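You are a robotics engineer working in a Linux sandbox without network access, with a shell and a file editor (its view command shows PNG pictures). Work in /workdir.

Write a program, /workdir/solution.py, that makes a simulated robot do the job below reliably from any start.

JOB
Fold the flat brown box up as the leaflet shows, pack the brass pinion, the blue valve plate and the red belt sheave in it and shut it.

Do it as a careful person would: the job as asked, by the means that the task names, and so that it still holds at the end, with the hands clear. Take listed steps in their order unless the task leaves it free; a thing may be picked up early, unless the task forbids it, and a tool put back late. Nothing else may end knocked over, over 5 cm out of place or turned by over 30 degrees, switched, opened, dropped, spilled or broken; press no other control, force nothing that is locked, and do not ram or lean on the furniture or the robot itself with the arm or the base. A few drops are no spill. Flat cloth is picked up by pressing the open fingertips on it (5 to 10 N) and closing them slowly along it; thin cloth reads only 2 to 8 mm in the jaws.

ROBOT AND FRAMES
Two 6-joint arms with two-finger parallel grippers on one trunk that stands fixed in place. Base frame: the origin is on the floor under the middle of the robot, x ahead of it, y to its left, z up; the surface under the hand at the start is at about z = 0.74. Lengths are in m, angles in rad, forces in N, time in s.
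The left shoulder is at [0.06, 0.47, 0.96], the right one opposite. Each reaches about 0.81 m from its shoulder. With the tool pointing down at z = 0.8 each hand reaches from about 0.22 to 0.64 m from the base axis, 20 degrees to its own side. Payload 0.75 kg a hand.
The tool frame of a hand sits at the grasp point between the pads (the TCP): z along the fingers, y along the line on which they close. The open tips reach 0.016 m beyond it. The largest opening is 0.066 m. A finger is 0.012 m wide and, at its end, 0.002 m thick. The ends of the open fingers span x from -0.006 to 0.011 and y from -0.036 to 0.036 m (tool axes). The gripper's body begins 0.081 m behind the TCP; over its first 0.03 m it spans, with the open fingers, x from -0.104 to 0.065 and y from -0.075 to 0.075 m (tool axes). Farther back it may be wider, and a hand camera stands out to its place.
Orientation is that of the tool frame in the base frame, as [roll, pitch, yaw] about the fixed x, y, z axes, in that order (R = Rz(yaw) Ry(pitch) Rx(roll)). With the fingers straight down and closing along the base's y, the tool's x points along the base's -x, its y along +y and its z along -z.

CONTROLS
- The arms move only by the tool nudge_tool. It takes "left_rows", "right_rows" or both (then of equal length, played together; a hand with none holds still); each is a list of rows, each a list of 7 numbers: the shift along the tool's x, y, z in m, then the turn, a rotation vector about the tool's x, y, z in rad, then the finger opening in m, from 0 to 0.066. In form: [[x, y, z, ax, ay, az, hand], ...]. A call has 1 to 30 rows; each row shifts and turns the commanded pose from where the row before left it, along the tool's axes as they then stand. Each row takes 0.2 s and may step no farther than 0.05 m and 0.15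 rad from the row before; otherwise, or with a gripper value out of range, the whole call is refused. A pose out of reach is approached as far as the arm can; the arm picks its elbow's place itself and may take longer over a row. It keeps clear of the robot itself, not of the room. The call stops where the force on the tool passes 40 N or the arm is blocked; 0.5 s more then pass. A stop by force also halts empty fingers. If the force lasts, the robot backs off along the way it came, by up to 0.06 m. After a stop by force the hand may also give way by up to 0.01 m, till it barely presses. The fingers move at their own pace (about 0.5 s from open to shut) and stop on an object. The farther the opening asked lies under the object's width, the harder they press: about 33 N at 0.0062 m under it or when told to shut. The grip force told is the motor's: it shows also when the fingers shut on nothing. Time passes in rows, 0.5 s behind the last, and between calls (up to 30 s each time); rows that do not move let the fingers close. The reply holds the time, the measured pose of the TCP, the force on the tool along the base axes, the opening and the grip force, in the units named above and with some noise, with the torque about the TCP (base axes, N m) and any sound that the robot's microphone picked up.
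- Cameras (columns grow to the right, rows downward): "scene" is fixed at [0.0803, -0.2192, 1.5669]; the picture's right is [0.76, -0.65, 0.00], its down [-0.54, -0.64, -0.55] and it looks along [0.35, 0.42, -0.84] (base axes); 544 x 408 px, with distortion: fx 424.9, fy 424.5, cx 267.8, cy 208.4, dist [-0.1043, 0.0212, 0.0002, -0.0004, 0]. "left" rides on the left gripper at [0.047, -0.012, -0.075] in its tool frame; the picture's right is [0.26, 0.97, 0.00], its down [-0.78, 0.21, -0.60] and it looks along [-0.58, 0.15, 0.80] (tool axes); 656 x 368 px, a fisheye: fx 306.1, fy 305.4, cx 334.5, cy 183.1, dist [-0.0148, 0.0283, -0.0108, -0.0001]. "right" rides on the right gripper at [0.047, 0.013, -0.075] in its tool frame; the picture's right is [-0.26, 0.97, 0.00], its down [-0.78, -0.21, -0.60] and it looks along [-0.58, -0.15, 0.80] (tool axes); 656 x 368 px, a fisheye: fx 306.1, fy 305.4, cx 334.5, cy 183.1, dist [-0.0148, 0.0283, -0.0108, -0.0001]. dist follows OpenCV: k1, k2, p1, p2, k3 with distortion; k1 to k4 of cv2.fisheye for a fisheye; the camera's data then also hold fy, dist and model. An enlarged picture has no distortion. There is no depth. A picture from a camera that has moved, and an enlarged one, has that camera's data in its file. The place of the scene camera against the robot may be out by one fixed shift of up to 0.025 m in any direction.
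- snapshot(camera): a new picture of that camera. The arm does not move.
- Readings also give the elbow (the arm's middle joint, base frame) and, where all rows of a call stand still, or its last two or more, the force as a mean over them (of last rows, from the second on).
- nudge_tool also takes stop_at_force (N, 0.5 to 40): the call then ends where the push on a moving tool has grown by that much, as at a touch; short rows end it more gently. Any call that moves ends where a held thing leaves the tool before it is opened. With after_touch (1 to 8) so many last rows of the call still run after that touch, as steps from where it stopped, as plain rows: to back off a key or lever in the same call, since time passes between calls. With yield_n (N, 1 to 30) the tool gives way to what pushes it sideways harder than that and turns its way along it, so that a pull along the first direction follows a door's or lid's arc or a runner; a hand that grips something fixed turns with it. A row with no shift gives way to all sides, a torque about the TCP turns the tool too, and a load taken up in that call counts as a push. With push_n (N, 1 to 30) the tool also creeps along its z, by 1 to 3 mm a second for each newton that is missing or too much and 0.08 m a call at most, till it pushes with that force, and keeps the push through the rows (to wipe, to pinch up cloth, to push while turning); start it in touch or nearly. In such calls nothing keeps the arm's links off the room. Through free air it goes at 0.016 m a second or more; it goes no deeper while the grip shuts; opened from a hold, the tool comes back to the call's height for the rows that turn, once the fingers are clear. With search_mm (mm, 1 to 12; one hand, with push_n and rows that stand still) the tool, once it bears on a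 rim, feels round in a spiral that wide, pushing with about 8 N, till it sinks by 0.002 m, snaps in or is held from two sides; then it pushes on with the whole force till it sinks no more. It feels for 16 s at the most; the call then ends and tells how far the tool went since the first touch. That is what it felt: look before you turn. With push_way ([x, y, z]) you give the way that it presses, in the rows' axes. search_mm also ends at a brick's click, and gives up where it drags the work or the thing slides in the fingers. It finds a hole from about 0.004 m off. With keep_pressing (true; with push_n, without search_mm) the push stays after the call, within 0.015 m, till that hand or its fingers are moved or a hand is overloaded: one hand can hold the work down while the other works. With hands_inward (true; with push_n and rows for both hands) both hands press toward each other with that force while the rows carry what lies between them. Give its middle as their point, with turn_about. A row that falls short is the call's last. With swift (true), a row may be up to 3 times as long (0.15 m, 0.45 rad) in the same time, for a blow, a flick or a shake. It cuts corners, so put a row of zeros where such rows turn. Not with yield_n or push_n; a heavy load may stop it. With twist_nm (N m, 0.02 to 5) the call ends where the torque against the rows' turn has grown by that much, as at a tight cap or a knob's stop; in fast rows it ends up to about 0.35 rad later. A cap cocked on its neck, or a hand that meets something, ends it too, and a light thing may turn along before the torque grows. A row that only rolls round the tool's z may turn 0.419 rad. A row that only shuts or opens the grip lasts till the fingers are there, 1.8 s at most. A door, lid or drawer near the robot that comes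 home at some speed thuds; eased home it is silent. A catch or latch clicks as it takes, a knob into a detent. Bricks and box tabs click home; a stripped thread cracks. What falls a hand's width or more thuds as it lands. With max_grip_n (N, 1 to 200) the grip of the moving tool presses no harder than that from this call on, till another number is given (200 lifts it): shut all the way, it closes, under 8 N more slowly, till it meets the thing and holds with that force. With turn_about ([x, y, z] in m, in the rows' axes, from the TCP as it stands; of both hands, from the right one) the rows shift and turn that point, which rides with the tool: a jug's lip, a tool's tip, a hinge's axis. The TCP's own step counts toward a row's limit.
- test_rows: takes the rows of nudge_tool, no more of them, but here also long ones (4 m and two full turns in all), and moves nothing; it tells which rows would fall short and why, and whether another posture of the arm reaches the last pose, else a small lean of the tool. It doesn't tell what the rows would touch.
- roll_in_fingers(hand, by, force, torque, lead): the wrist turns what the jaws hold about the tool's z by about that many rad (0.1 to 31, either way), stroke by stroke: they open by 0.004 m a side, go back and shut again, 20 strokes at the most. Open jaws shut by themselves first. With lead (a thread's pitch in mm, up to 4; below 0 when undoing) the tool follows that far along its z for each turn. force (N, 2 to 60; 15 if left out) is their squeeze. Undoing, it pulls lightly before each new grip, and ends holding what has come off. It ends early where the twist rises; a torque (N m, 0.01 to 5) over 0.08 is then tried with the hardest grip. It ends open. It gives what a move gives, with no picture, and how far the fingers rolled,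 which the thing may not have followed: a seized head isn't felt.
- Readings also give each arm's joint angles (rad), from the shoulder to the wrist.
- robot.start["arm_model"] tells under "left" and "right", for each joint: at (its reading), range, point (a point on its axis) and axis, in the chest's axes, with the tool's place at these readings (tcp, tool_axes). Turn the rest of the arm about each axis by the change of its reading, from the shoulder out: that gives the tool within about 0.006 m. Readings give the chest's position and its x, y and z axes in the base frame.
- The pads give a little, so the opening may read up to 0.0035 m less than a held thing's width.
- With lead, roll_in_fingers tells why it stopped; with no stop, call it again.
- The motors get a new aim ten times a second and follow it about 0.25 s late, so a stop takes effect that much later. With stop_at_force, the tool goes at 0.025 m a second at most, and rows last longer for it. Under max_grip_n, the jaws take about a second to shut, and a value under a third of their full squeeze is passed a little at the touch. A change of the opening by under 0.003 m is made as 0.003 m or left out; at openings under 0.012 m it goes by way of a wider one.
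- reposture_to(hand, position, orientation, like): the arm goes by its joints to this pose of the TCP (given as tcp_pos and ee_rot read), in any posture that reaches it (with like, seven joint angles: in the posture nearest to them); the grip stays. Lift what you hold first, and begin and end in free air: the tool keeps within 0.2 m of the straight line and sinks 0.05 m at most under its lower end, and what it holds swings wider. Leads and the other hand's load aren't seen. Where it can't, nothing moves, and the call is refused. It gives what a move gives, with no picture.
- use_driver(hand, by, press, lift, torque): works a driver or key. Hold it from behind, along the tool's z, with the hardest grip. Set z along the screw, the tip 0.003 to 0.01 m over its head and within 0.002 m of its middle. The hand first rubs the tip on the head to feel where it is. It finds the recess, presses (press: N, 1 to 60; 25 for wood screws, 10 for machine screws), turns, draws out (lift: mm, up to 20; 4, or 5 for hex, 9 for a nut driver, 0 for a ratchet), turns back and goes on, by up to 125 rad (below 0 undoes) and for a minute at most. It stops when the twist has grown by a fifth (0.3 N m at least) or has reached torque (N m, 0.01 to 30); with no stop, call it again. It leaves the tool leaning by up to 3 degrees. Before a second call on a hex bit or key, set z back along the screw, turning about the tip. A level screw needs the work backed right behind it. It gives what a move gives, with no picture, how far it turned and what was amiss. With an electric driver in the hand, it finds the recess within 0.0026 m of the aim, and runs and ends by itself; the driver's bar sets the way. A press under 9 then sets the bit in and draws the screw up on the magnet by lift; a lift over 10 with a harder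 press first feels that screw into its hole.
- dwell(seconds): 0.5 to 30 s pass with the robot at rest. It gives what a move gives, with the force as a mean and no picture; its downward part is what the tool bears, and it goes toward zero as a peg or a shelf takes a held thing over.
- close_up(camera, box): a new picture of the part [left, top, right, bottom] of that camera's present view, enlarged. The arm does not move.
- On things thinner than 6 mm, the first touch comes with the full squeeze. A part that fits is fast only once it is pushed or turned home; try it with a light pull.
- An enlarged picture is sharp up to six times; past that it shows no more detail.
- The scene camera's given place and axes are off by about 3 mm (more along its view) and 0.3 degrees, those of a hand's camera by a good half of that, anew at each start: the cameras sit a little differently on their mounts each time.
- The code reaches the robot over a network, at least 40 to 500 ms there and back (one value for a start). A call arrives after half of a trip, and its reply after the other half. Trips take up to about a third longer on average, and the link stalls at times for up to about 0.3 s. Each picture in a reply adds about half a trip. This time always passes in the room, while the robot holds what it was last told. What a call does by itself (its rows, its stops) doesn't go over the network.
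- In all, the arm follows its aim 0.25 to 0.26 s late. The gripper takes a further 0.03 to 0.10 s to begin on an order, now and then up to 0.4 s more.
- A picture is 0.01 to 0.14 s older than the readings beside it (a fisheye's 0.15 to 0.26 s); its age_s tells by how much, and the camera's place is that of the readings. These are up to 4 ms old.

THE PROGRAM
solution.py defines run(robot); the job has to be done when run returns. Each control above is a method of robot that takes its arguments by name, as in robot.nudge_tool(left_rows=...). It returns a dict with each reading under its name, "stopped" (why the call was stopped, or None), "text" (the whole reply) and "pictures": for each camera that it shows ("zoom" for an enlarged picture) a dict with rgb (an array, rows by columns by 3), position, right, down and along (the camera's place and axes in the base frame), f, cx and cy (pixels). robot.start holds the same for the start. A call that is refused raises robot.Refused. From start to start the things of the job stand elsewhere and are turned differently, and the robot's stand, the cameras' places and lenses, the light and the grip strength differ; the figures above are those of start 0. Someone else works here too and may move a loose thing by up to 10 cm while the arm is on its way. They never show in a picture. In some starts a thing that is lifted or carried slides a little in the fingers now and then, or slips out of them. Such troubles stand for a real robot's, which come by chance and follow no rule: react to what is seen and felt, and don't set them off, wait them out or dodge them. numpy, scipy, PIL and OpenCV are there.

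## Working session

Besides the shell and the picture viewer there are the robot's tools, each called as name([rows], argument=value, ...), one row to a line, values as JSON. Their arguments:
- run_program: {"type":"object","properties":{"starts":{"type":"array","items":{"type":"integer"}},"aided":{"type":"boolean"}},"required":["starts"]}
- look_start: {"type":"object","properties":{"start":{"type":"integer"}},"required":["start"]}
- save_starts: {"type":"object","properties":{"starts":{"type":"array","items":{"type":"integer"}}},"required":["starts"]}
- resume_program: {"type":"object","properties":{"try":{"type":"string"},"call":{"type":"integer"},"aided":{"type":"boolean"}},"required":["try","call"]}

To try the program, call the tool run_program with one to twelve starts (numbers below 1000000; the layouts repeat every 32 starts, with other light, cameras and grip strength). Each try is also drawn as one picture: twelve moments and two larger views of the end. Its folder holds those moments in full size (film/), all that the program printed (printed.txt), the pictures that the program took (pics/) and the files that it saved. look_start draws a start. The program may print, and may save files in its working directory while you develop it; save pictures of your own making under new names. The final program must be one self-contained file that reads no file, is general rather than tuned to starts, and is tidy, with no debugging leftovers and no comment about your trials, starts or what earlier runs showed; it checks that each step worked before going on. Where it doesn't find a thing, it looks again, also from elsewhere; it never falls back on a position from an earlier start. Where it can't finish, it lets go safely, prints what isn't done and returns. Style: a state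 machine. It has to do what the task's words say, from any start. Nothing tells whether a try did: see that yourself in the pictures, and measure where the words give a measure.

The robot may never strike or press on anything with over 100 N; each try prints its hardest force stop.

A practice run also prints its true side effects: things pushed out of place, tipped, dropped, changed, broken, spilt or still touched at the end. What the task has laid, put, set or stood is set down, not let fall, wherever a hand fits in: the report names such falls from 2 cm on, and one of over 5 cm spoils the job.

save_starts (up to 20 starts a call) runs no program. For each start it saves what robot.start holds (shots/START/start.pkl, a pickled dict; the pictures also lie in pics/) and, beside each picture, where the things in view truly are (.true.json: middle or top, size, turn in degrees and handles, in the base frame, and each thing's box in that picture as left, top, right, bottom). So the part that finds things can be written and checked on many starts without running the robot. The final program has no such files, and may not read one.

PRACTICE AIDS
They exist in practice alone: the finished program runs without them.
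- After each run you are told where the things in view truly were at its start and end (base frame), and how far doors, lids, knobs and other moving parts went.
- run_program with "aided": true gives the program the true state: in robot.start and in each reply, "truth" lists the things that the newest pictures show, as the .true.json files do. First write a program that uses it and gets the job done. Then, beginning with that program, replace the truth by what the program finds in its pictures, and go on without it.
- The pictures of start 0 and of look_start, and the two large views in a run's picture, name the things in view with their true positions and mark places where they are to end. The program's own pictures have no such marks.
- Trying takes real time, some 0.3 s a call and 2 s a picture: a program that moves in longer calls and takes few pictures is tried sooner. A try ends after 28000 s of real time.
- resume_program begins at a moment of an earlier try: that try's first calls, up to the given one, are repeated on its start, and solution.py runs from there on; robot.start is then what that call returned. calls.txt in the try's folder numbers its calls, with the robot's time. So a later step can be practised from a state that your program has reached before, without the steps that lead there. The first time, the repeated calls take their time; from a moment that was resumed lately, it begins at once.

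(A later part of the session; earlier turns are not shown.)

```bash
cd /workdir; ls dev runs; cat dev/10_math.py dev/20_box.py dev/30_arm.py
```

```text
dev:
10_math.py
20_box.py
30_arm.py
40_sight.py
50_job.py
dbg.py
harness.py
load.py
mk
mont.py
old
out

runs:
002_start2
003_start2
004_start2
005_start14
006_start14
007_start7
008_start7
009_start7
010_start7
011_start7
012_start14
013_start14
014_start14
015_start7
016_start7
017_start7
018_start7
019_start7
"""Folds the flat mailer box, packs three parts in it and shuts it."""
from collections import namedtuple

import cv2
import numpy as np
from scipy.ndimage import map_coordinates
from scipy.spatial.transform import Rotation

TABLE = 0.74
UP = np.array([0.0, 0.0, 1.0])


class Trouble(Exception):
    """A step did not work out."""


def unit(v):
    v = np.asarray(v, float)
    return v / np.linalg.norm(v, axis=-1, keepdims=True)


def rotation(vector):
    return Rotation.from_rotvec(vector).as_matrix()


def rotvec(matrix):
    return Rotation.from_matrix(matrix).as_rotvec()


def rz(a):
    c, s = np.cos(a), np.sin(a)
    return np.array([[c, -s, 0], [s, c, 0], [0, 0, 1.0]])


def ry(a):
    c, s = np.cos(a), np.sin(a)
    return np.array([[c, 0, s], [0, 1.0, 0], [-s, 0, c]])


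def sin(degrees):
    return np.sin(np.radians(degrees))


def cos(degrees):
    return np.cos(np.radians(degrees))


def wrap(a):
    return (a + np.pi) % (2 * np.pi) - np.pi


def tool_axes(along, closing):
    """Tool orientation with the fingers along one direction, closing as nearly as may be along the other."""
    z = unit(along)
    y = unit(closing - z * np.dot(closing, z))
    return np.stack([np.cross(y, z), y, z], 1)


# The blank: outlines in mm in the frame of its base (u across, v toward the lid, w up)

HALF = 0.0015
SIDE = [(91.5, -75), (136.5, -75), (136.5, 75), (91.5, 75)]
FRONT_EAR = [(94, -73.5), (94, -133), (125, -133), (135, -113), (135, -73.5)]
BACK_EAR = [(94, 73.5), (135, 73.5), (135, 105), (125, 125.5), (94, 125.5)]
WING = [(86, 127.5), (92, 129), (98, 132), (107, 140.5), (116, 152.5), (124.5, 168), (124.5, 244), (86, 258)]


def mirrored(outline):
    return [(-u, v) for u, v in outline[::-1]]


def symmetric(half):
    return half + mirrored(half)


# name: parent, a point on the crease, the axis about which it folds up, outline
PANELS = {
    "base": (None, (0, 0), (0, 0), symmetric([(91.5, -76.5), (91.5, 76.5)])),
    "far side": ("base", (91.5, 0), (0, -1), SIDE),
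    "near side": ("base", (-91.5, 0), (0, 1), mirrored(SIDE)),
    "far front ear": ("far side", (0, -73.5), (-1, 0), FRONT_EAR),
    "near front ear": ("near side", (0, -73.5), (-1, 0), mirrored(FRONT_EAR)),
    "far back ear": ("far side", (0, 73.5), (1, 0), BACK_EAR),
    "near back ear": ("near side", (0, 73.5), (1, 0), mirrored(BACK_EAR)),
    "front wall": ("base", (0, -76.5), (-1, 0), symmetric([(93, -123), (93, -83), (91.5, -76.5)])),
    "wall top": ("front wall", (0, -121.5), (-1, 0), symmetric([(88.5, -128.2), (88.5, -121.5)])),
    "inner wall": ("wall top", (0, -128.2), (-1, 0),
                   symmetric([(33, -172.5), (34, -176), (66, -176), (67, -172.5), (85.5, -172.5), (88.5, -128.2)])),
    "back wall": ("base", (0, 76.5), (1, 0), symmetric([(91.5, 76.5), (91.5, 123)])),
    "lid": ("back wall", (0, 121.5), (1, 0), symmetric([(88, 121.5), (88, 266.5)])),
    "far wing": ("lid", (86, 0), (0, -1), WING),
    "near wing": ("lid", (-86, 0), (0, 1), mirrored(WING)),
    "flap": ("lid", (0, 265), (1, 0), symmetric([(83, 265), (71, 302)])),
}
NAMES = list(PANELS)
CREASES = NAMES[1:]


def carried_by(name):
    """The creases between a panel and the base."""
    return [] if name == "base" else [name] + carried_by(PANELS[name][0])


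def outline_samples(spacing=3.0):
    rows = []
    for index, name in enumerate(NAMES):
        corners = np.array(PANELS[name][3], float)
        for a, b in zip(corners, np.roll(corners, -1, 0)):
            length = np.linalg.norm(b - a)
            t = (b - a) / length
            rows += [(index, *(a + t * s), t[1], -t[0]) for s in np.arange(2, length - 1.9, spacing)]
    rows = np.array(rows)
    flat = np.zeros(len(rows))
    return rows[:, 0].astype(int), np.c_[rows[:, 1:3] / 1000, flat], np.c_[rows[:, 3:], flat]


def panel_raster(name):
    """The panel drawn at two pixels a mm, with the middle of the base at row 400 and column 300."""
    image = np.zeros((1040, 600), np.uint8)
    cv2.fillPoly(image, [np.int32((np.array(PANELS[name][3]) * 2 + (300, 400)) * 16)], 1, shift=4)
    return image.astype(bool)


EDGE_PANEL, EDGE_POINT, EDGE_NORMAL = outline_samples()
RASTERS = [panel_raster(name) for name in NAMES]
CARRIES = np.array([[crease in carried_by(name) for crease in CREASES] for name in NAMES])


class Box:
    """Where the box is and how far each crease is folded (degrees)."""

    def __init__(self, x=0.0, y=0.0, yaw=0.0):
        self.origin = np.array([x, y, TABLE + HALF])
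        self.axes = rz(yaw)
        self.angle = dict.fromkeys(CREASES, 0.0)

    @property
    def yaw(self):
        return np.arctan2(self.axes[1, 0], self.axes[0, 0])

    def copy(self, angles=()):
        other = Box()
        other.origin, other.axes, other.angle = self.origin.copy(), self.axes.copy(), {**self.angle, **dict(angles)}
        return other

    def frame(self, name):
        """Rotation and shift that take a panel from the flat blank to its place."""
        if name == "base":
            return self.axes, self.origin
        parent, pivot, axis, _ = PANELS[name]
        axes, shift = self.frame(parent)
        pivot = np.array([*pivot, 0]) / 1000
        turned = axes @ rotation(np.array([*axis, 0]) * np.radians(self.angle[name]))
        return turned, shift + (axes - turned) @ pivot

    def at(self, u, v, w):
        """The place at u and v from the middle of the base and w over its underside, in mm."""
        return self.origin + self.axes @ (np.array([u, v, w]) / 1000 - HALF * UP)

    def local(self, point):
        return (self.axes.T @ (point - self.origin) + HALF * UP) * 1000

    def way(self, u, v, w):
        return self.axes @ np.array([u, v, w], float)

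    def on(self, name, u, v, w=0.0):
        """The place of a point of the blank, w mm off the panel's middle toward its inner face."""
        axes, shift = self.frame(name)
        return shift + axes @ np.array([u, v, w]) / 1000

    def cast(self, eye, rays):
        """For each ray from the eye: the nearest panel that it hits (or -1) and how far along the ray."""
        hit, depth = np.full(len(rays), -1), np.full(len(rays), np.inf)
        for index, name in enumerate(NAMES):
            axes, shift = self.frame(name)
            start, way = axes.T @ (eye - shift), rays @ axes
            for height in (-HALF, 0, HALF):
                far = (height - start[2]) / (way[:, 2] + 1e-12)
                cell = np.rint(np.clip((start[:2] + way[:, :2] * far[:, None]) * 2000 + (300, 400), 0, (599, 1039)))
                met = RASTERS[index][cell[:, 1].astype(int), cell[:, 0].astype(int)] & (far > 0) & (far < depth)
                hit[met], depth[met] = index, far[met]
        return hit, depth


# The arms. A pose is that of the point where the shut fingertips meet.

UPPER_ARM, BEND, FOREARM, HAND = 0.30586, 0.1961, 0.300, 0.1997
TIP = np.array([0.0025, 0.0, 0.016])
OPEN = 0.066
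LOWEST = np.array([-3.0, -1.75, 0.40, -3.0, -1.78, -3.0])
HIGHEST = np.array([3.0, 1.20, 3.00, 3.0, 2.14, 3.0])
STIFFNESS = np.array([73.0, 280.0, 215.0, 58.0, 85.0, 25.0])
FRICTION = np.array([4.0, 12.0, 8.0, 3.0, 3.0, 5.0]) / 1000

Step = namedtuple("Step", "q opening force")


class OutOfReach(Trouble):
    pass


class Arm:
    """One arm: its kinematics, what is known of its errors, and the steps that it is to take next."""

    def __init__(self, name, reply):
        self.name = name
        self.side = 1 if name == "left" else -1
        self.shoulder = np.array([0.06, 0.47 * self.side, reply["chest position"][2]])
        self.signs = np.array([-1, 1, 1, -1, 1, -1.0]) if name == "left" else np.ones(6)
        self.offset, self.shift, self.bias = np.zeros(6), np.zeros(3), np.zeros(6)
        self.read(reply)
        self.anchor(self.opening)

    def chain(self, q):
        """Fingertip pose and Jacobian of a faultless arm."""
        waist = rz(q[0])
        elbow = self.shoulder + waist @ ry(q[1] + BEND)[:, 2] * UPPER_ARM
        forearm = waist @ ry(q[1] + q[2])
        wrist = elbow + forearm[:, 2] * FOREARM
        rolled = forearm @ rz(q[3])
        axes = rolled @ ry(q[4]) @ rz(q[5])
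        tip = wrist + axes @ (TIP + HAND * UP)
        turns = np.array([UP, waist[:, 1], waist[:, 1], forearm[:, 2], rolled[:, 1], axes[:, 2]])
        points = np.array([self.shoulder, self.shoulder, elbow, wrist, wrist, wrist])
        return tip, axes, np.vstack([np.cross(turns, tip - points).T, turns.T])

    def place(self, q):
        """The true pose at these joint readings."""
        tip, axes, _ = self.chain(q + self.offset)
        return tip + self.shift, axes

    def solve(self, tip, axes, near):
        """The joint readings, nearest to those given, at which the true pose is this one."""
        d = tip - self.shift - axes @ (TIP + HAND * UP) - self.shoulder
        c = (d @ d - UPPER_ARM ** 2 - FOREARM ** 2) / (2 * UPPER_ARM * FOREARM)
        if abs(c) > 1:
            raise OutOfReach(f"the {self.name} arm does not reach {np.round(tip, 3)}")
        bend = np.arccos(c)
        q1 = np.arctan2(d[1], d[0])
        q2 = np.arctan2(np.hypot(d[0], d[1]), d[2]) - np.arctan2(FOREARM * np.sin(bend), UPPER_ARM + FOREARM * c) - BEND
        m = (rz(q1) @ ry(q2 + bend + BEND)).T @ axes
        q4, q5, q6 = np.arctan2(m[1, 2], m[0, 2]), np.arccos(np.clip(m[2, 2], -1, 1)), np.arctan2(m[2, 1], -m[2, 0])
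        both = wrap(np.array([[q1, q2, bend + BEND, q4, q5, q6],
                              [q1, q2, bend + BEND, q4 + np.pi, -q5, q6 + np.pi]]) - self.offset)
        q = min(both, key=lambda q: np.abs(q - near).sum())
        if (q < LOWEST).any() or (q > HIGHEST).any():
            raise OutOfReach(f"the {self.name} arm meets a joint limit at {np.round(tip, 3)}")
        return q

    def read(self, reply):
        """Blends the readings of the joints and of the tool into one set of joint angles."""
        joints = reply[self.name + "_joint angles"]
        q = np.array(joints[:2] + joints[3:]) * self.signs
        tip, axes, jacobian = self.chain(q)
        told = Rotation.from_euler("xyz", reply[self.name + "_ee_rot"]).as_matrix()
        miss = np.r_[reply[self.name + "_tcp_pos"] + axes @ TIP - tip, rotvec(told @ axes.T)]
        weight = 1 / np.array([0.0003] * 3 + [0.002] * 3)
        system = np.vstack([jacobian * weight[:, None], np.eye(6) / 0.0007])
        self.q = q + np.linalg.lstsq(system, np.r_[miss * weight, np.zeros(6)], rcond=None)[0]
        self.opening = reply[self.name + "_gripper_width"]
        self.force = np.array(reply[self.name + "_contact_force"])

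    def anchor(self, opening):
        """The robot's own aim now is the pose that it reads."""
        self.aim, self.way, self.steps = self.q.copy(), np.zeros(6), []
        self.done = Step(self.q.copy(), min(opening, OPEN), np.zeros(3))

    @property
    def last(self):
        return self.steps[-1] if self.steps else self.done

    @property
    def pose(self):
        return self.place(self.q)

    @property
    def target(self):
        return self.place(self.last.q)

    def line(self, tip=None, axes=None, opening=None, force=None, pace=0.02, rows=1):
        """Queues a straight move, pace m a row. The force is what the tool is to press with at its end."""
        first = self.last
        start, was = self.target
        tip, axes = start if tip is None else np.asarray(tip), was if axes is None else axes
        opening = first.opening if opening is None else opening
        force = first.force if force is None else np.asarray(force, float)
        turn = rotvec(was.T @ axes)
        rows = max(rows, int(np.ceil(max(np.linalg.norm(tip - start), 0.25 * np.linalg.norm(turn)) / pace)))
        for share in np.arange(1, rows + 1) / rows:
            q = self.solve(start + (tip - start) * share, was @ rotation(turn * share), self.last.q)
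            self.steps.append(Step(q, opening, first.force + (force - first.force) * share))

    def swing(self, tip, axes, opening=None):
        """Queues a move by the joints that eases to its end."""
        first = self.last
        q = self.solve(tip, axes, first.q * [1, 1, 1, 0.3, 0, 0.3] + [0, 0, 0, 0, 1, 0])
        probes = [self.chain(first.q + (q - first.q) * share) for share in np.linspace(0, 1, 9)]
        rows = 2 + int(8 * max(max(np.linalg.norm(b[0] - a[0]) / 0.042, np.linalg.norm(rotvec(a[1].T @ b[1])) / 0.13)
                               for a, b in zip(probes, probes[1:])))
        shares = np.cumsum(np.minimum(np.arange(rows, 0, -1) ** 2, 6))
        self.steps += [Step(first.q + (q - first.q) * share, first.opening if opening is None else opening, np.zeros(3))
                       for share in shares / shares[-1]]

    def wait(self, rows=1, opening=None):
        self.steps += [self.last if opening is None else self.last._replace(opening=opening)] * rows

    def command(self, step):
        """The joint aims that bring the arm to a step against its friction, its sag and the load."""
        self.way = np.clip(self.way + (step.q - self.done.q) / 0.001, -1, 1)
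        self.done = step
        load = self.chain(step.q)[2][:3].T @ step.force
        return step.q + self.bias + FRICTION * self.way + load / STIFFNESS

    def row(self, aim, opening):
        (tip, axes, _), (new_tip, new_axes, _) = self.chain(self.aim), self.chain(aim)
        self.aim = aim
        shift = axes.T @ (new_tip - new_axes @ TIP - tip) + TIP
        return [*map(float, shift), *map(float, rotvec(axes.T @ new_axes)), float(np.clip(opening, 0, OPEN))]

    def parts(self, aim):
        """Into how many rows the way to this aim has to be cut."""
        (tip, axes, _), (new_tip, new_axes, _) = self.chain(self.aim), self.chain(aim)
        return 1 + int(max(np.linalg.norm(new_tip - tip) / 0.045, np.linalg.norm(rotvec(axes.T @ new_axes)) / 0.14))


class Arms:
    """Plays the queued steps of both arms together."""

    def __init__(self, robot):
        self.robot, self.reply = robot, robot.start
        self.left, self.right = self.both = Arm("left", robot.start), Arm("right", robot.start)

    def take(self, reply):
        self.reply = reply
        for arm in self.both:
            arm.read(reply)

    def level(self):
        """Lets the arm with fewer steps wait for the other."""
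        longest = max(len(arm.steps) for arm in self.both)
        for arm in self.both:
            arm.wait(longest - len(arm.steps))

    def play(self, **options):
        moving = [arm for arm in self.both if arm.steps]
        self.level()
        rows = {arm: [] for arm in moving}
        for steps in zip(*[arm.steps for arm in moving]):
            aims = [arm.command(step) for arm, step in zip(moving, steps)]
            for left in range(max(arm.parts(aim) for arm, aim in zip(moving, aims)), 0, -1):
                for arm, aim, step in zip(moving, aims, steps):
                    rows[arm].append(arm.row(arm.aim + (aim - arm.aim) / left, step.opening))
        for arm in self.both:
            arm.steps = []
        self.sounds = ""
        for first in range(0, len(rows[moving[0]]) if moving else 0, 30):
            self.take(self.robot.nudge_tool(**{arm.name + "_rows": rows[arm][first:first + 30] for arm in moving}, **options))
            text = self.reply["text"]
            self.sounds += "".join(line for line in text.splitlines() if "sound" in line or "heard" in line)
            if self.reply["stopped"] or "out of reach" in text or "would meet" in text:
                for arm in moving:
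                    arm.anchor(rows[arm][first][6])
                raise Trouble(f"a move was cut short: {self.reply['stopped'] or text[-200:]}")

    def settle(self, *arms, within=0.0008, tries=3):
        """Plays what is queued, then corrects free arms until they stand at their last step."""
        self.play()
        for _ in range(tries):
            for arm in arms:
                if np.linalg.norm(arm.pose[0] - arm.target[0]) > within:
                    miss = arm.done.q - arm.q
                    arm.bias = np.clip(arm.bias + miss, -0.05, 0.05)
                    arm.way = np.clip(arm.way + miss / 0.002, -1, 1)
                    arm.wait(2)
            if not any(arm.steps for arm in arms):
                return
            self.play()
```

```bash
cd /workdir; cat dev/40_sight.py dev/50_job.py dev/dbg.py dev/harness.py dev/mk dev/out dev/load.py; cat /tmp/x1.py
```

```text
# Sight: the box's outline in the pictures tells its place, its creases and the errors of the arms

BOX, FOLDS = slice(0, 6), slice(6, 20)
JOINTS = {"left": slice(20, 26), "right": slice(35, 41)}
SHIFT = {"left": slice(26, 29), "right": slice(41, 44)}
MOUNT = {"left": slice(29, 35), "right": slice(44, 50), "scene": slice(50, 56)}
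BLUR = slice(56, 62)


class View:
    """A picture with the place of its camera."""

    def __init__(self, picture, camera, arm=None):
        self.picture, self.camera, self.arm = picture, camera, arm
        self.q = arm.q.copy() if arm else None
        self.told = (np.array(picture["position"]), Rotation.from_matrix(
            np.stack([picture["right"], picture["down"], picture["along"]], 1)).as_matrix())
        self.eye, self.axes = self.told
        self.rgb = cv2.GaussianBlur(np.asarray(picture["rgb"], np.float32), (0, 0), 0.7)
        red, green, blue = self.rgb.transpose(2, 0, 1)
        self.bright, self.warmth = self.rgb.mean(2), np.log((red + 5) / (blue + 5))
        self.yellowness = (green - blue) / np.maximum(red - blue, 1)
        self.card = (self.warmth > 0.3) & (self.warmth < 0.95) & (self.yellowness > 0.3) & (self.yellowness < 0.8)

    def correct(self, mount):
        """Puts the camera where the errors of its arm and of its mount say that it is."""
        self.eye, self.axes = self.told
        if self.arm:
            (read_tip, read_axes, _), (tip, axes) = self.arm.chain(self.q), self.arm.place(self.q)
            turn = axes @ read_axes.T
            self.eye, self.axes = tip + turn @ (self.eye - read_tip), turn @ self.axes
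        self.eye, self.axes = self.eye + self.axes @ mount[:3], self.axes @ rotation(mount[3:])

    def project(self, points):
        x, y, z = np.moveaxis((points - self.eye) @ self.axes, -1, 0)
        model, k = self.picture.get("model"), self.picture.get("dist")
        if model == "fisheye":
            r = np.hypot(x, y) + 1e-12
            t = np.arctan2(r, z)
            scale = t * np.polyval([*k[::-1], 1], np.minimum(t, 1.4) ** 2) / r
            a, b = x * scale, y * scale
        else:
            a, b = x / np.maximum(z, 1e-3), y / np.maximum(z, 1e-3)
            if model == "radial":
                r2 = np.minimum(a * a + b * b, 1.5)
                scale = np.polyval([k[4], k[1], k[0], 1], r2)
                a, b = (a * scale + 2 * k[2] * a * b + k[3] * (r2 + 2 * a * a),
                        b * scale + k[2] * (r2 + 2 * b * b) + 2 * k[3] * a * b)
        f = self.picture["f"]
        return np.stack([f * a + self.picture["cx"], self.picture.get("fy", f) * b + self.picture["cy"]], -1)

    @staticmethod
    def sample(image, pixels, outside=np.nan):
        return map_coordinates(image.astype(np.float32), [pixels[..., 1], pixels[..., 0]], order=1, cval=outside)


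def twist(about, axes):
    """What shifts along these axes and turns round them through a point do, as shifts and turns about the origin."""
    return np.block([[axes, np.cross(about, axes.T).T], [np.zeros((3, 3)), axes]])


class Tracker:
    """A Kalman filter over the box and the errors of arms and cameras, fed with the box's edges."""

    def __init__(self, arms):
        self.arms, self.box = arms, Box()
        self.mount = {camera: np.zeros(6) for camera in MOUNT}
        spread = np.zeros(BLUR.stop)
        for hand in JOINTS:
            spread[JOINTS[hand]] = [0.012, 0.012, 0.015, 0.05, 0.05, 0.05]
            spread[SHIFT[hand]] = 0.002
            spread[MOUNT[hand]] = [0.0015] * 3 + [0.003] * 3
        spread[MOUNT["scene"]] = [0.012] * 3 + [0.005] * 3
        self.covariance = np.diag(spread ** 2)

    def forget(self, indices, spread):
        self.covariance[indices, :] = self.covariance[:, indices] = 0
        self.covariance[indices, indices] = np.square(spread)

    def loosen(self, mm=2.0, degrees=1.0):
        """The box may have slid; it lies flat on the table."""
        self.box.origin[2], self.box.axes = TABLE + HALF, rz(self.box.yaw)
        self.covariance[[0, 1, 5], [0, 1, 5]] += np.array([mm / 1000, mm / 1000, np.radians(degrees)]) ** 2
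        self.forget([2, 3, 4], [0.0001, 0.001, 0.001])

    def expect(self, crease, degrees, spread):
        self.box.angle[crease] = degrees
        self.forget([FOLDS.start + CREASES.index(crease)], [np.radians(spread)])

    def doubt(self, crease):
        index = FOLDS.start + CREASES.index(crease)
        return np.degrees(np.sqrt(self.covariance[index, index]))

    def apply(self, change):
        self.box.origin = self.box.origin + change[:3]
        self.box.axes = rotation(change[3:6]) @ self.box.axes
        for crease, turn in zip(CREASES, change[FOLDS]):
            self.box.angle[crease] += np.degrees(turn)
        for arm in self.arms.both:
            arm.offset = arm.offset + change[JOINTS[arm.name]]
            arm.shift = arm.shift + change[SHIFT[arm.name]]
        for camera in MOUNT:
            self.mount[camera] = self.mount[camera] + change[MOUNT[camera]]

    def influence(self, view, points, panels, gradient):
        """How each unknown changes a pixel measure that has this gradient at these points of the box."""
        wrench = np.c_[gradient, np.cross(points, gradient)]
        rows = np.zeros((len(points), BLUR.stop))
        rows[:, BOX] = wrench @ twist(self.box.origin, np.eye(3))
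        for index, crease in enumerate(CREASES):
            _, pivot, axis, _ = PANELS[crease]
            axis = self.box.frame(crease)[0] @ [*axis, 0]
            rows[:, FOLDS.start + index] = wrench @ np.r_[np.cross(self.box.on(crease, *pivot), axis), axis]
        rows[:, FOLDS] *= CARRIES[panels]
        rows[:, MOUNT[view.camera]] = rows[:, BLUR] = -wrench @ twist(view.eye, view.axes)
        if view.arm:
            tip, _, jacobian = view.arm.chain(view.q + view.arm.offset)
            rows[:, JOINTS[view.camera]] = -wrench @ twist(tip, np.eye(3)) @ jacobian
            rows[:, SHIFT[view.camera]] = -gradient
        return rows

    def outline(self, view):
        """The points where the box should stand against the background, and the picture's normal there."""
        frames = [self.box.frame(name) for name in NAMES]
        axes, shifts = np.array([f[0] for f in frames])[EDGE_PANEL], np.array([f[1] for f in frames])[EDGE_PANEL]
        points = np.einsum("nij,nj->ni", axes, EDGE_POINT) + shifts
        outward, face = np.einsum("nij,nj->ni", axes, EDGE_NORMAL), axes[:, :, 2]
        rays = points - view.eye
        corner = np.sign((rays * face).sum(1) * (rays * outward).sum(1))[:, None]
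        points = points - corner * HALF * face
        rays = points - view.eye
        across = unit(np.cross(rays, np.cross(face, outward)))
        across *= np.sign((across * (outward - corner * face)).sum(1))[:, None]
        margin = 3 * np.linalg.norm(rays, axis=1)[:, None] / view.picture["f"]
        free = (self.box.cast(view.eye, rays + across * margin)[0] < 0) & (rays @ view.axes[:, 2] > 0.01)
        points, across, tangent = points[free], across[free], np.cross(face, outward)[free]
        pixels = view.project(points)
        slopes = np.stack([(view.project(points + step) - pixels) * 1e5 for step in np.eye(3) / 1e5], 2)
        normal = unit(np.einsum("nij,nj->ni", slopes, tangent)[:, ::-1] * (1, -1) + 1e-9)
        gradient = np.einsum("ni,nij->nj", normal, slopes)
        sign = np.sign((gradient * across).sum(1))[:, None]
        return points, EDGE_PANEL[free], pixels, normal * sign, gradient * sign

    @staticmethod
    def edges(view, pixels, normal, reach):
        """How far along each normal the card gives way to the background, and where it does so at all."""
        steps = np.arange(-np.ceil(reach.max()) - 4, np.ceil(reach.max()) + 4.1, 0.5)
        line = pixels[:, None] + steps[None, :, None] * normal[:, None]
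        contrast, card, warmth, bright = (view.sample(image, line) for image in (
            view.rgb[..., 0] - view.rgb[..., 2], view.card, view.warmth, view.bright))
        fall = np.nan_to_num(contrast[:, 5:-7] - contrast[:, 7:-5])
        near = np.abs(steps[6:-6]) / reach[:, None]
        fits = (card[:, :-12] > 0.5) & (warmth[:, 12:] < 0.1) & (bright[:, 12:] > 0.38 * bright[:, :-12]) & (near <= 1)
        score = np.where(fits, fall * (1 - 0.5 * near), 0)
        each, best = np.arange(len(pixels)), np.clip(score.argmax(1), 1, score.shape[1] - 2)
        a, b, c = fall[each, best - 1], fall[each, best], fall[each, best + 1]
        return steps[6:-6][best] + 0.25 * np.clip((a - c) / (a - 2 * b + c - 1e-6), -1, 1), score[each, best] > 4

    def update(self, view, start=None):
        """Fits the model to a picture. Returns how many points of its outline lie on an edge there."""
        self.forget(list(range(BLUR.start, BLUR.stop)), [0.0003] * 3 + [0.0015] * 3)
        prior = self.covariance + 1e-14 * np.eye(BLUR.stop)
        information, change = np.linalg.inv(prior), np.zeros(BLUR.stop) if start is None else start
        self.apply(change)
        for limit in (30, 30, 20, 12, 8, 5, 3, 2.5):
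            view.correct(self.mount[view.camera] + change[BLUR])
            points, panels, pixels, normal, gradient = self.outline(view)
            rows = self.influence(view, points, panels, gradient)
            reach = np.clip(3 * np.sqrt(((rows @ prior) * rows).sum(1)), 2.5, limit)
            miss, found = self.edges(view, pixels, normal, reach) if len(points) else (reach, reach < 0)
            if found.sum() < 12:
                self.apply(-change)
                return 0
            rows, miss, step = rows[found], miss[found], np.zeros(BLUR.stop)
            for floor in (max(0.5, limit / 4), max(0.5, limit / 8), 0.5, 0.5, 0.5):
                left = miss - rows @ step
                scale = max(floor, 1.5 * np.median(np.abs(left)))
                weight = 0.25 / (scale ** 2 + left ** 2)
                total = information + rows.T @ (rows * weight[:, None])
                step = np.linalg.solve(total, rows.T @ (weight * miss) - information @ change)
            self.apply(step)
            change = change + step
        self.covariance = np.linalg.inv(total)
        view.correct(self.mount[view.camera] + change[BLUR])
        return int((np.abs(miss - rows @ step) < 1.0).sum())


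# The job

DOWN = np.diag([-1.0, 1.0, -1.0])


class Job:
    def __init__(self, robot):
        self.robot, self.arms = robot, Arms(robot)
        self.left, self.right = self.arms.both
        self.tracker = Tracker(self.arms)

    @property
    def box(self):
        return self.tracker.box

    def view(self, arm):
        picture = self.robot.snapshot(camera=arm.name)["pictures"][arm.name]
        view = View(picture, arm.name, arm)
        view.correct(self.tracker.mount[arm.name])
        return view

    def look(self, arm):
        return self.tracker.update(self.view(arm))

    def calibrate(self):
        for lean, spin, height in ((0, 0, 0.20), (40, -80, 0.10), (15, 80, 0.12), (45, 20, 0.08)):
            for arm in self.arms.both:
                axes = rz(-arm.side * (1.0 + lean / 80)) @ ry(-np.radians(lean)) @ DOWN @ rz(np.radians(spin))
                arm.swing(np.array([0.38, 0.06 + 0.13 * arm.side, TABLE + height]), axes)
            self.arms.play()
            for arm in self.arms.both:
                print(arm.name, self.look(arm), np.degrees(arm.offset), (arm.q - arm.done.q) * 1000)


import pickle
np.set_printoptions(precision=3, suppress=True, linewidth=200)
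TN = {'far side':'right side','near side':'left side','far front ear':'right front ear','near front ear':'left front ear','far back ear':'right back ear','near back ear':'left back ear','far wing':'right lid wing','near wing':'left lid wing','flap':'lid flap'}
SHORT = dict(zip(CREASES,'fS nS fFE nFE fBE nBE FW WT IW BW L fW nW FL'.split()))
def truth(r): return {t['name'].replace('flat brown box ',''):t for t in r.get('truth',[])}
def true_angles(r):
    T=truth(r); return {c:T[TN.get(c,c)]['now'] for c in CREASES if TN.get(c,c) in T}
def tline(r,all=False):
    B=truth(r).get('flat brown box',{})
    return f"t={r['clock']:.0f} {B.get('centre')} y{B.get('yaw')} t{B.get('tilt')} "+' '.join(f"{SHORT[c]}={a:.0f}" for c,a in true_angles(r).items() if all or abs(a)>=0.5)
def draw(tr,view,name=None):
    im=np.ascontiguousarray(view.picture['rgb']).copy(); im=cv2.resize(im,None,fx=2,fy=2,interpolation=cv2.INTER_CUBIC)
    _,_,px,_,_=tr.outline(view)
    for p in px: cv2.circle(im,tuple(np.int32(np.clip((p*2+0.5)*4,-1e5,1e5))),4,(255,0,0),-1,cv2.LINE_AA,2)
    if name: cv2.imwrite(name,im[...,::-1])
    return im


class Counted:
    def __init__(s, robot, n=0): s._r=robot; s.start=robot.start; s.Refused=robot.Refused; s.n=n
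    def __getattr__(s, k):
        f=getattr(s._r,k)
        def g(**kw):
            s.n+=1; return f(**kw)
        return g
def save(job,name):
    r=job.robot; job.robot=job.arms.robot=None; rep=job.arms.reply; job.arms.reply={k:v for k,v in rep.items() if k!='pictures'}
    def flat(o): return {k:v for k,v in o.__dict__.items() if k not in ('robot','arms','left','right','both','tracker','box')}
    pickle.dump(dict(n=r.n,job=flat(job),arms=flat(job.arms),left=flat(job.left),right=flat(job.right),tracker=flat(job.tracker),box=flat(job.box)) | {'left':{**flat(job.left),'done':tuple(job.left.done)},'right':{**flat(job.right),'done':tuple(job.right.done)}},open(f'state_{r.n}_{name}.pkl','wb'))
    job.robot=job.arms.robot=r; print(f'## call {r.n} {name}', tline(job.arms.reply))
def begin(robot,state=None):
    job=Job(Counted(robot))
    if state:
        import base64; S=pickle.loads(base64.b64decode(state)); job.robot.n=S['n']
        for k,o in dict(job=job,arms=job.arms,left=job.left,right=job.right,tracker=job.tracker,box=job.box).items(): o.__dict__.update(S[k])
        for a in job.arms.both: a.done=Step(*a.done)
    return job
def rep(job,tag,*arms):
    print(tag,tline(job.arms.reply),*[f"| {a.name[0]} {np.round(job.box.local(a.pose[0]),1)} e{np.round(job.box.axes.T@(a.pose[0]-a.target[0])*1000,1)} F{np.round(job.box.axes.T@a.force).astype(int)} g{a.opening*1000:.1f}" for a in arms], job.arms.sounds)
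def zoom(job,name,size=0.13,at=(0,0,20)):
    v=View(job.robot.start['pictures']['scene'],'scene') if not hasattr(job,'scene') else View(job.scene,'scene')
    c=job.box.at(*at); p=v.project(c); r=size*v.picture['f']/np.linalg.norm(c-v.eye)
    b=[int(max(0,p[0]-r*4/3)),int(max(0,p[1]-r)),int(min(543,p[0]+r*4/3)),int(min(407,p[1]+r))]
    im=job.robot.close_up(camera='scene',box=b)['pictures']['zoom']['rgb']; cv2.imwrite(f'z_{job.robot.n:03d}_{name}.png',np.asarray(im)[...,::-1])
#!/bin/bash
# dev/mk [state.pkl] < experiment
cd /workdir; (cat dev/[1-8]*.py dev/dbg.py dev/harness.py; if [ -n "$1" ]; then echo "STATE='$(base64 -w0 $1)'"; else echo STATE=None; fi; cat -) > solution.py; python3 -m py_compile solution.py
#!/bin/bash
cat $(ls -d /workdir/runs/* | tail -1)/printed.txt | grep -v '^  File\|^    \|^Traceback' | cut -c1-${1:-260}
import glob,sys,json
sys.path.insert(0,'/workdir/dev')
for f in sorted(glob.glob('/workdir/dev/[1-8]*.py'))+['/workdir/dev/dbg.py']: exec(compile(open(f).read(),f,'exec'))
from PIL import Image
from mont import mont
class Fake:
    def __init__(s,start): s.start=start
def run(robot):
    job=begin(robot,STATE); A=job.arms; L,R=A.both; b=job.box
    for a in A.both: a.bias[:]=[0,-0.017,-0.006,0,0,0]
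    ax=tool_axes(b.way(0,-cos(60),-sin(60)),b.way(-1,0,0))
    L.swing(b.at(25,0,25),ax,0.06)
    E=60; ar=tool_axes(b.way(0,cos(E),-sin(E)),b.way(0,1,0))
    def fin(p,ax,g=OPEN): return p+ax[:,1]*g/2
    R.swing(fin(b.at(112,-143,25),ar),ar,OPEN)
    A.play(); rep(job,'hover',L,R); print((L.q-L.done.q)*1000,(R.q-R.done.q)*1000,R.way)
    for k in range(3):
        A.settle(L,R,tries=1); print((L.q-L.done.q)*1000,(R.q-R.done.q)*1000,R.way,R.bias*1000)
    job.look(L); job.look(R)
    L.line(b.at(25,0,3),pace=0.008); R.line(fin(b.at(112,-143,1),ar),pace=0.008); A.play(); rep(job,'down',L,R)
    L.line(force=[0,0,-18],rows=3); R.line(force=[0,0,-4],rows=2); A.play(); rep(job,'press',L,R)
    R.line(fin(b.at(112,-133,1),ar),pace=0.004); A.play(); rep(job,'touch',L,R)
    R.line(force=b.way(0,6,-3),rows=2); A.play(); rep(job,'push',L,R)
    for a0 in range(0,60,15):
        for a in (a0+3,a0+7,a0+11,a0+15):
            R.line(fin(b.at(112,-73.5-59.5*cos(a),1+59.5*sin(a)),ar),force=b.way(0,6*cos(a)+1*sin(a),1*cos(a)-6*sin(a)))
        A.play(); rep(job,f'lift {a}',L,R)
    zoom(job,'lift')
    R.line(force=[0,0,0],rows=2); R.line(fin(b.at(112,-140,65),ar),pace=0.01); A.play(); rep(job,'off',L,R)
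    save(job,'lifted')
    E=50; ar=tool_axes(b.way(0,cos(E),-sin(E)),b.way(0,1,0))
    def ear(a,d=42): return fin(b.at(115,-73.5-d*cos(a)-1.5*sin(a),1.5+d*sin(a)-1.5*cos(a)),ar)
    R.line(fin(b.at(115,-150,40),ar),ar); R.line(fin(b.at(115,-145,8),ar)); R.line(ear(12),pace=0.01); A.play(); rep(job,'under',L,R)
    last=12
    for top,hold in ((70,0),(90,0),(90,10),(120,0)):
        for a in np.arange(last,top+1,6): R.line(ear(a))
        R.line(ear(top)); A.play(); rep(job,f'push {top}',R)
        if hold: A.take(job.robot.dwell(seconds=hold)); rep(job,'held',R)
        last=max(12,top-65)
        for a in np.arange(top,last-1,-9): R.line(ear(a))
        A.play(); rep(job,'back',R)
    zoom(job,'end'); A.take(job.robot.dwell(seconds=10)); rep(job,'later',R); save(job,'ear')
```

```bash
cd /workdir; ls start0/pics runs/019_start7 runs/019_start7/film | head -60; ls /tmp/*.png | head -40
```

```text
runs/019_start7:
calls.txt
film
film.png
pics
printed.txt
solution.py
state_30_lifted.pkl
state_42_ear.pkl
z_029_lift.png
z_041_end.png

runs/019_start7/film:
00_21s.png
01_28s.png
02_34s.png
03_39s.png
04_46s.png
05_54s.png
06_54s.png
07_59s.png
08_70s.png
09_76s.png
10_89s.png
11_89s.png

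start0/pics:
000_left.json
000_left.png
000_right.json
000_right.png
000_scene.json
000_scene.png
/tmp/comp.png
/tmp/m.png
```

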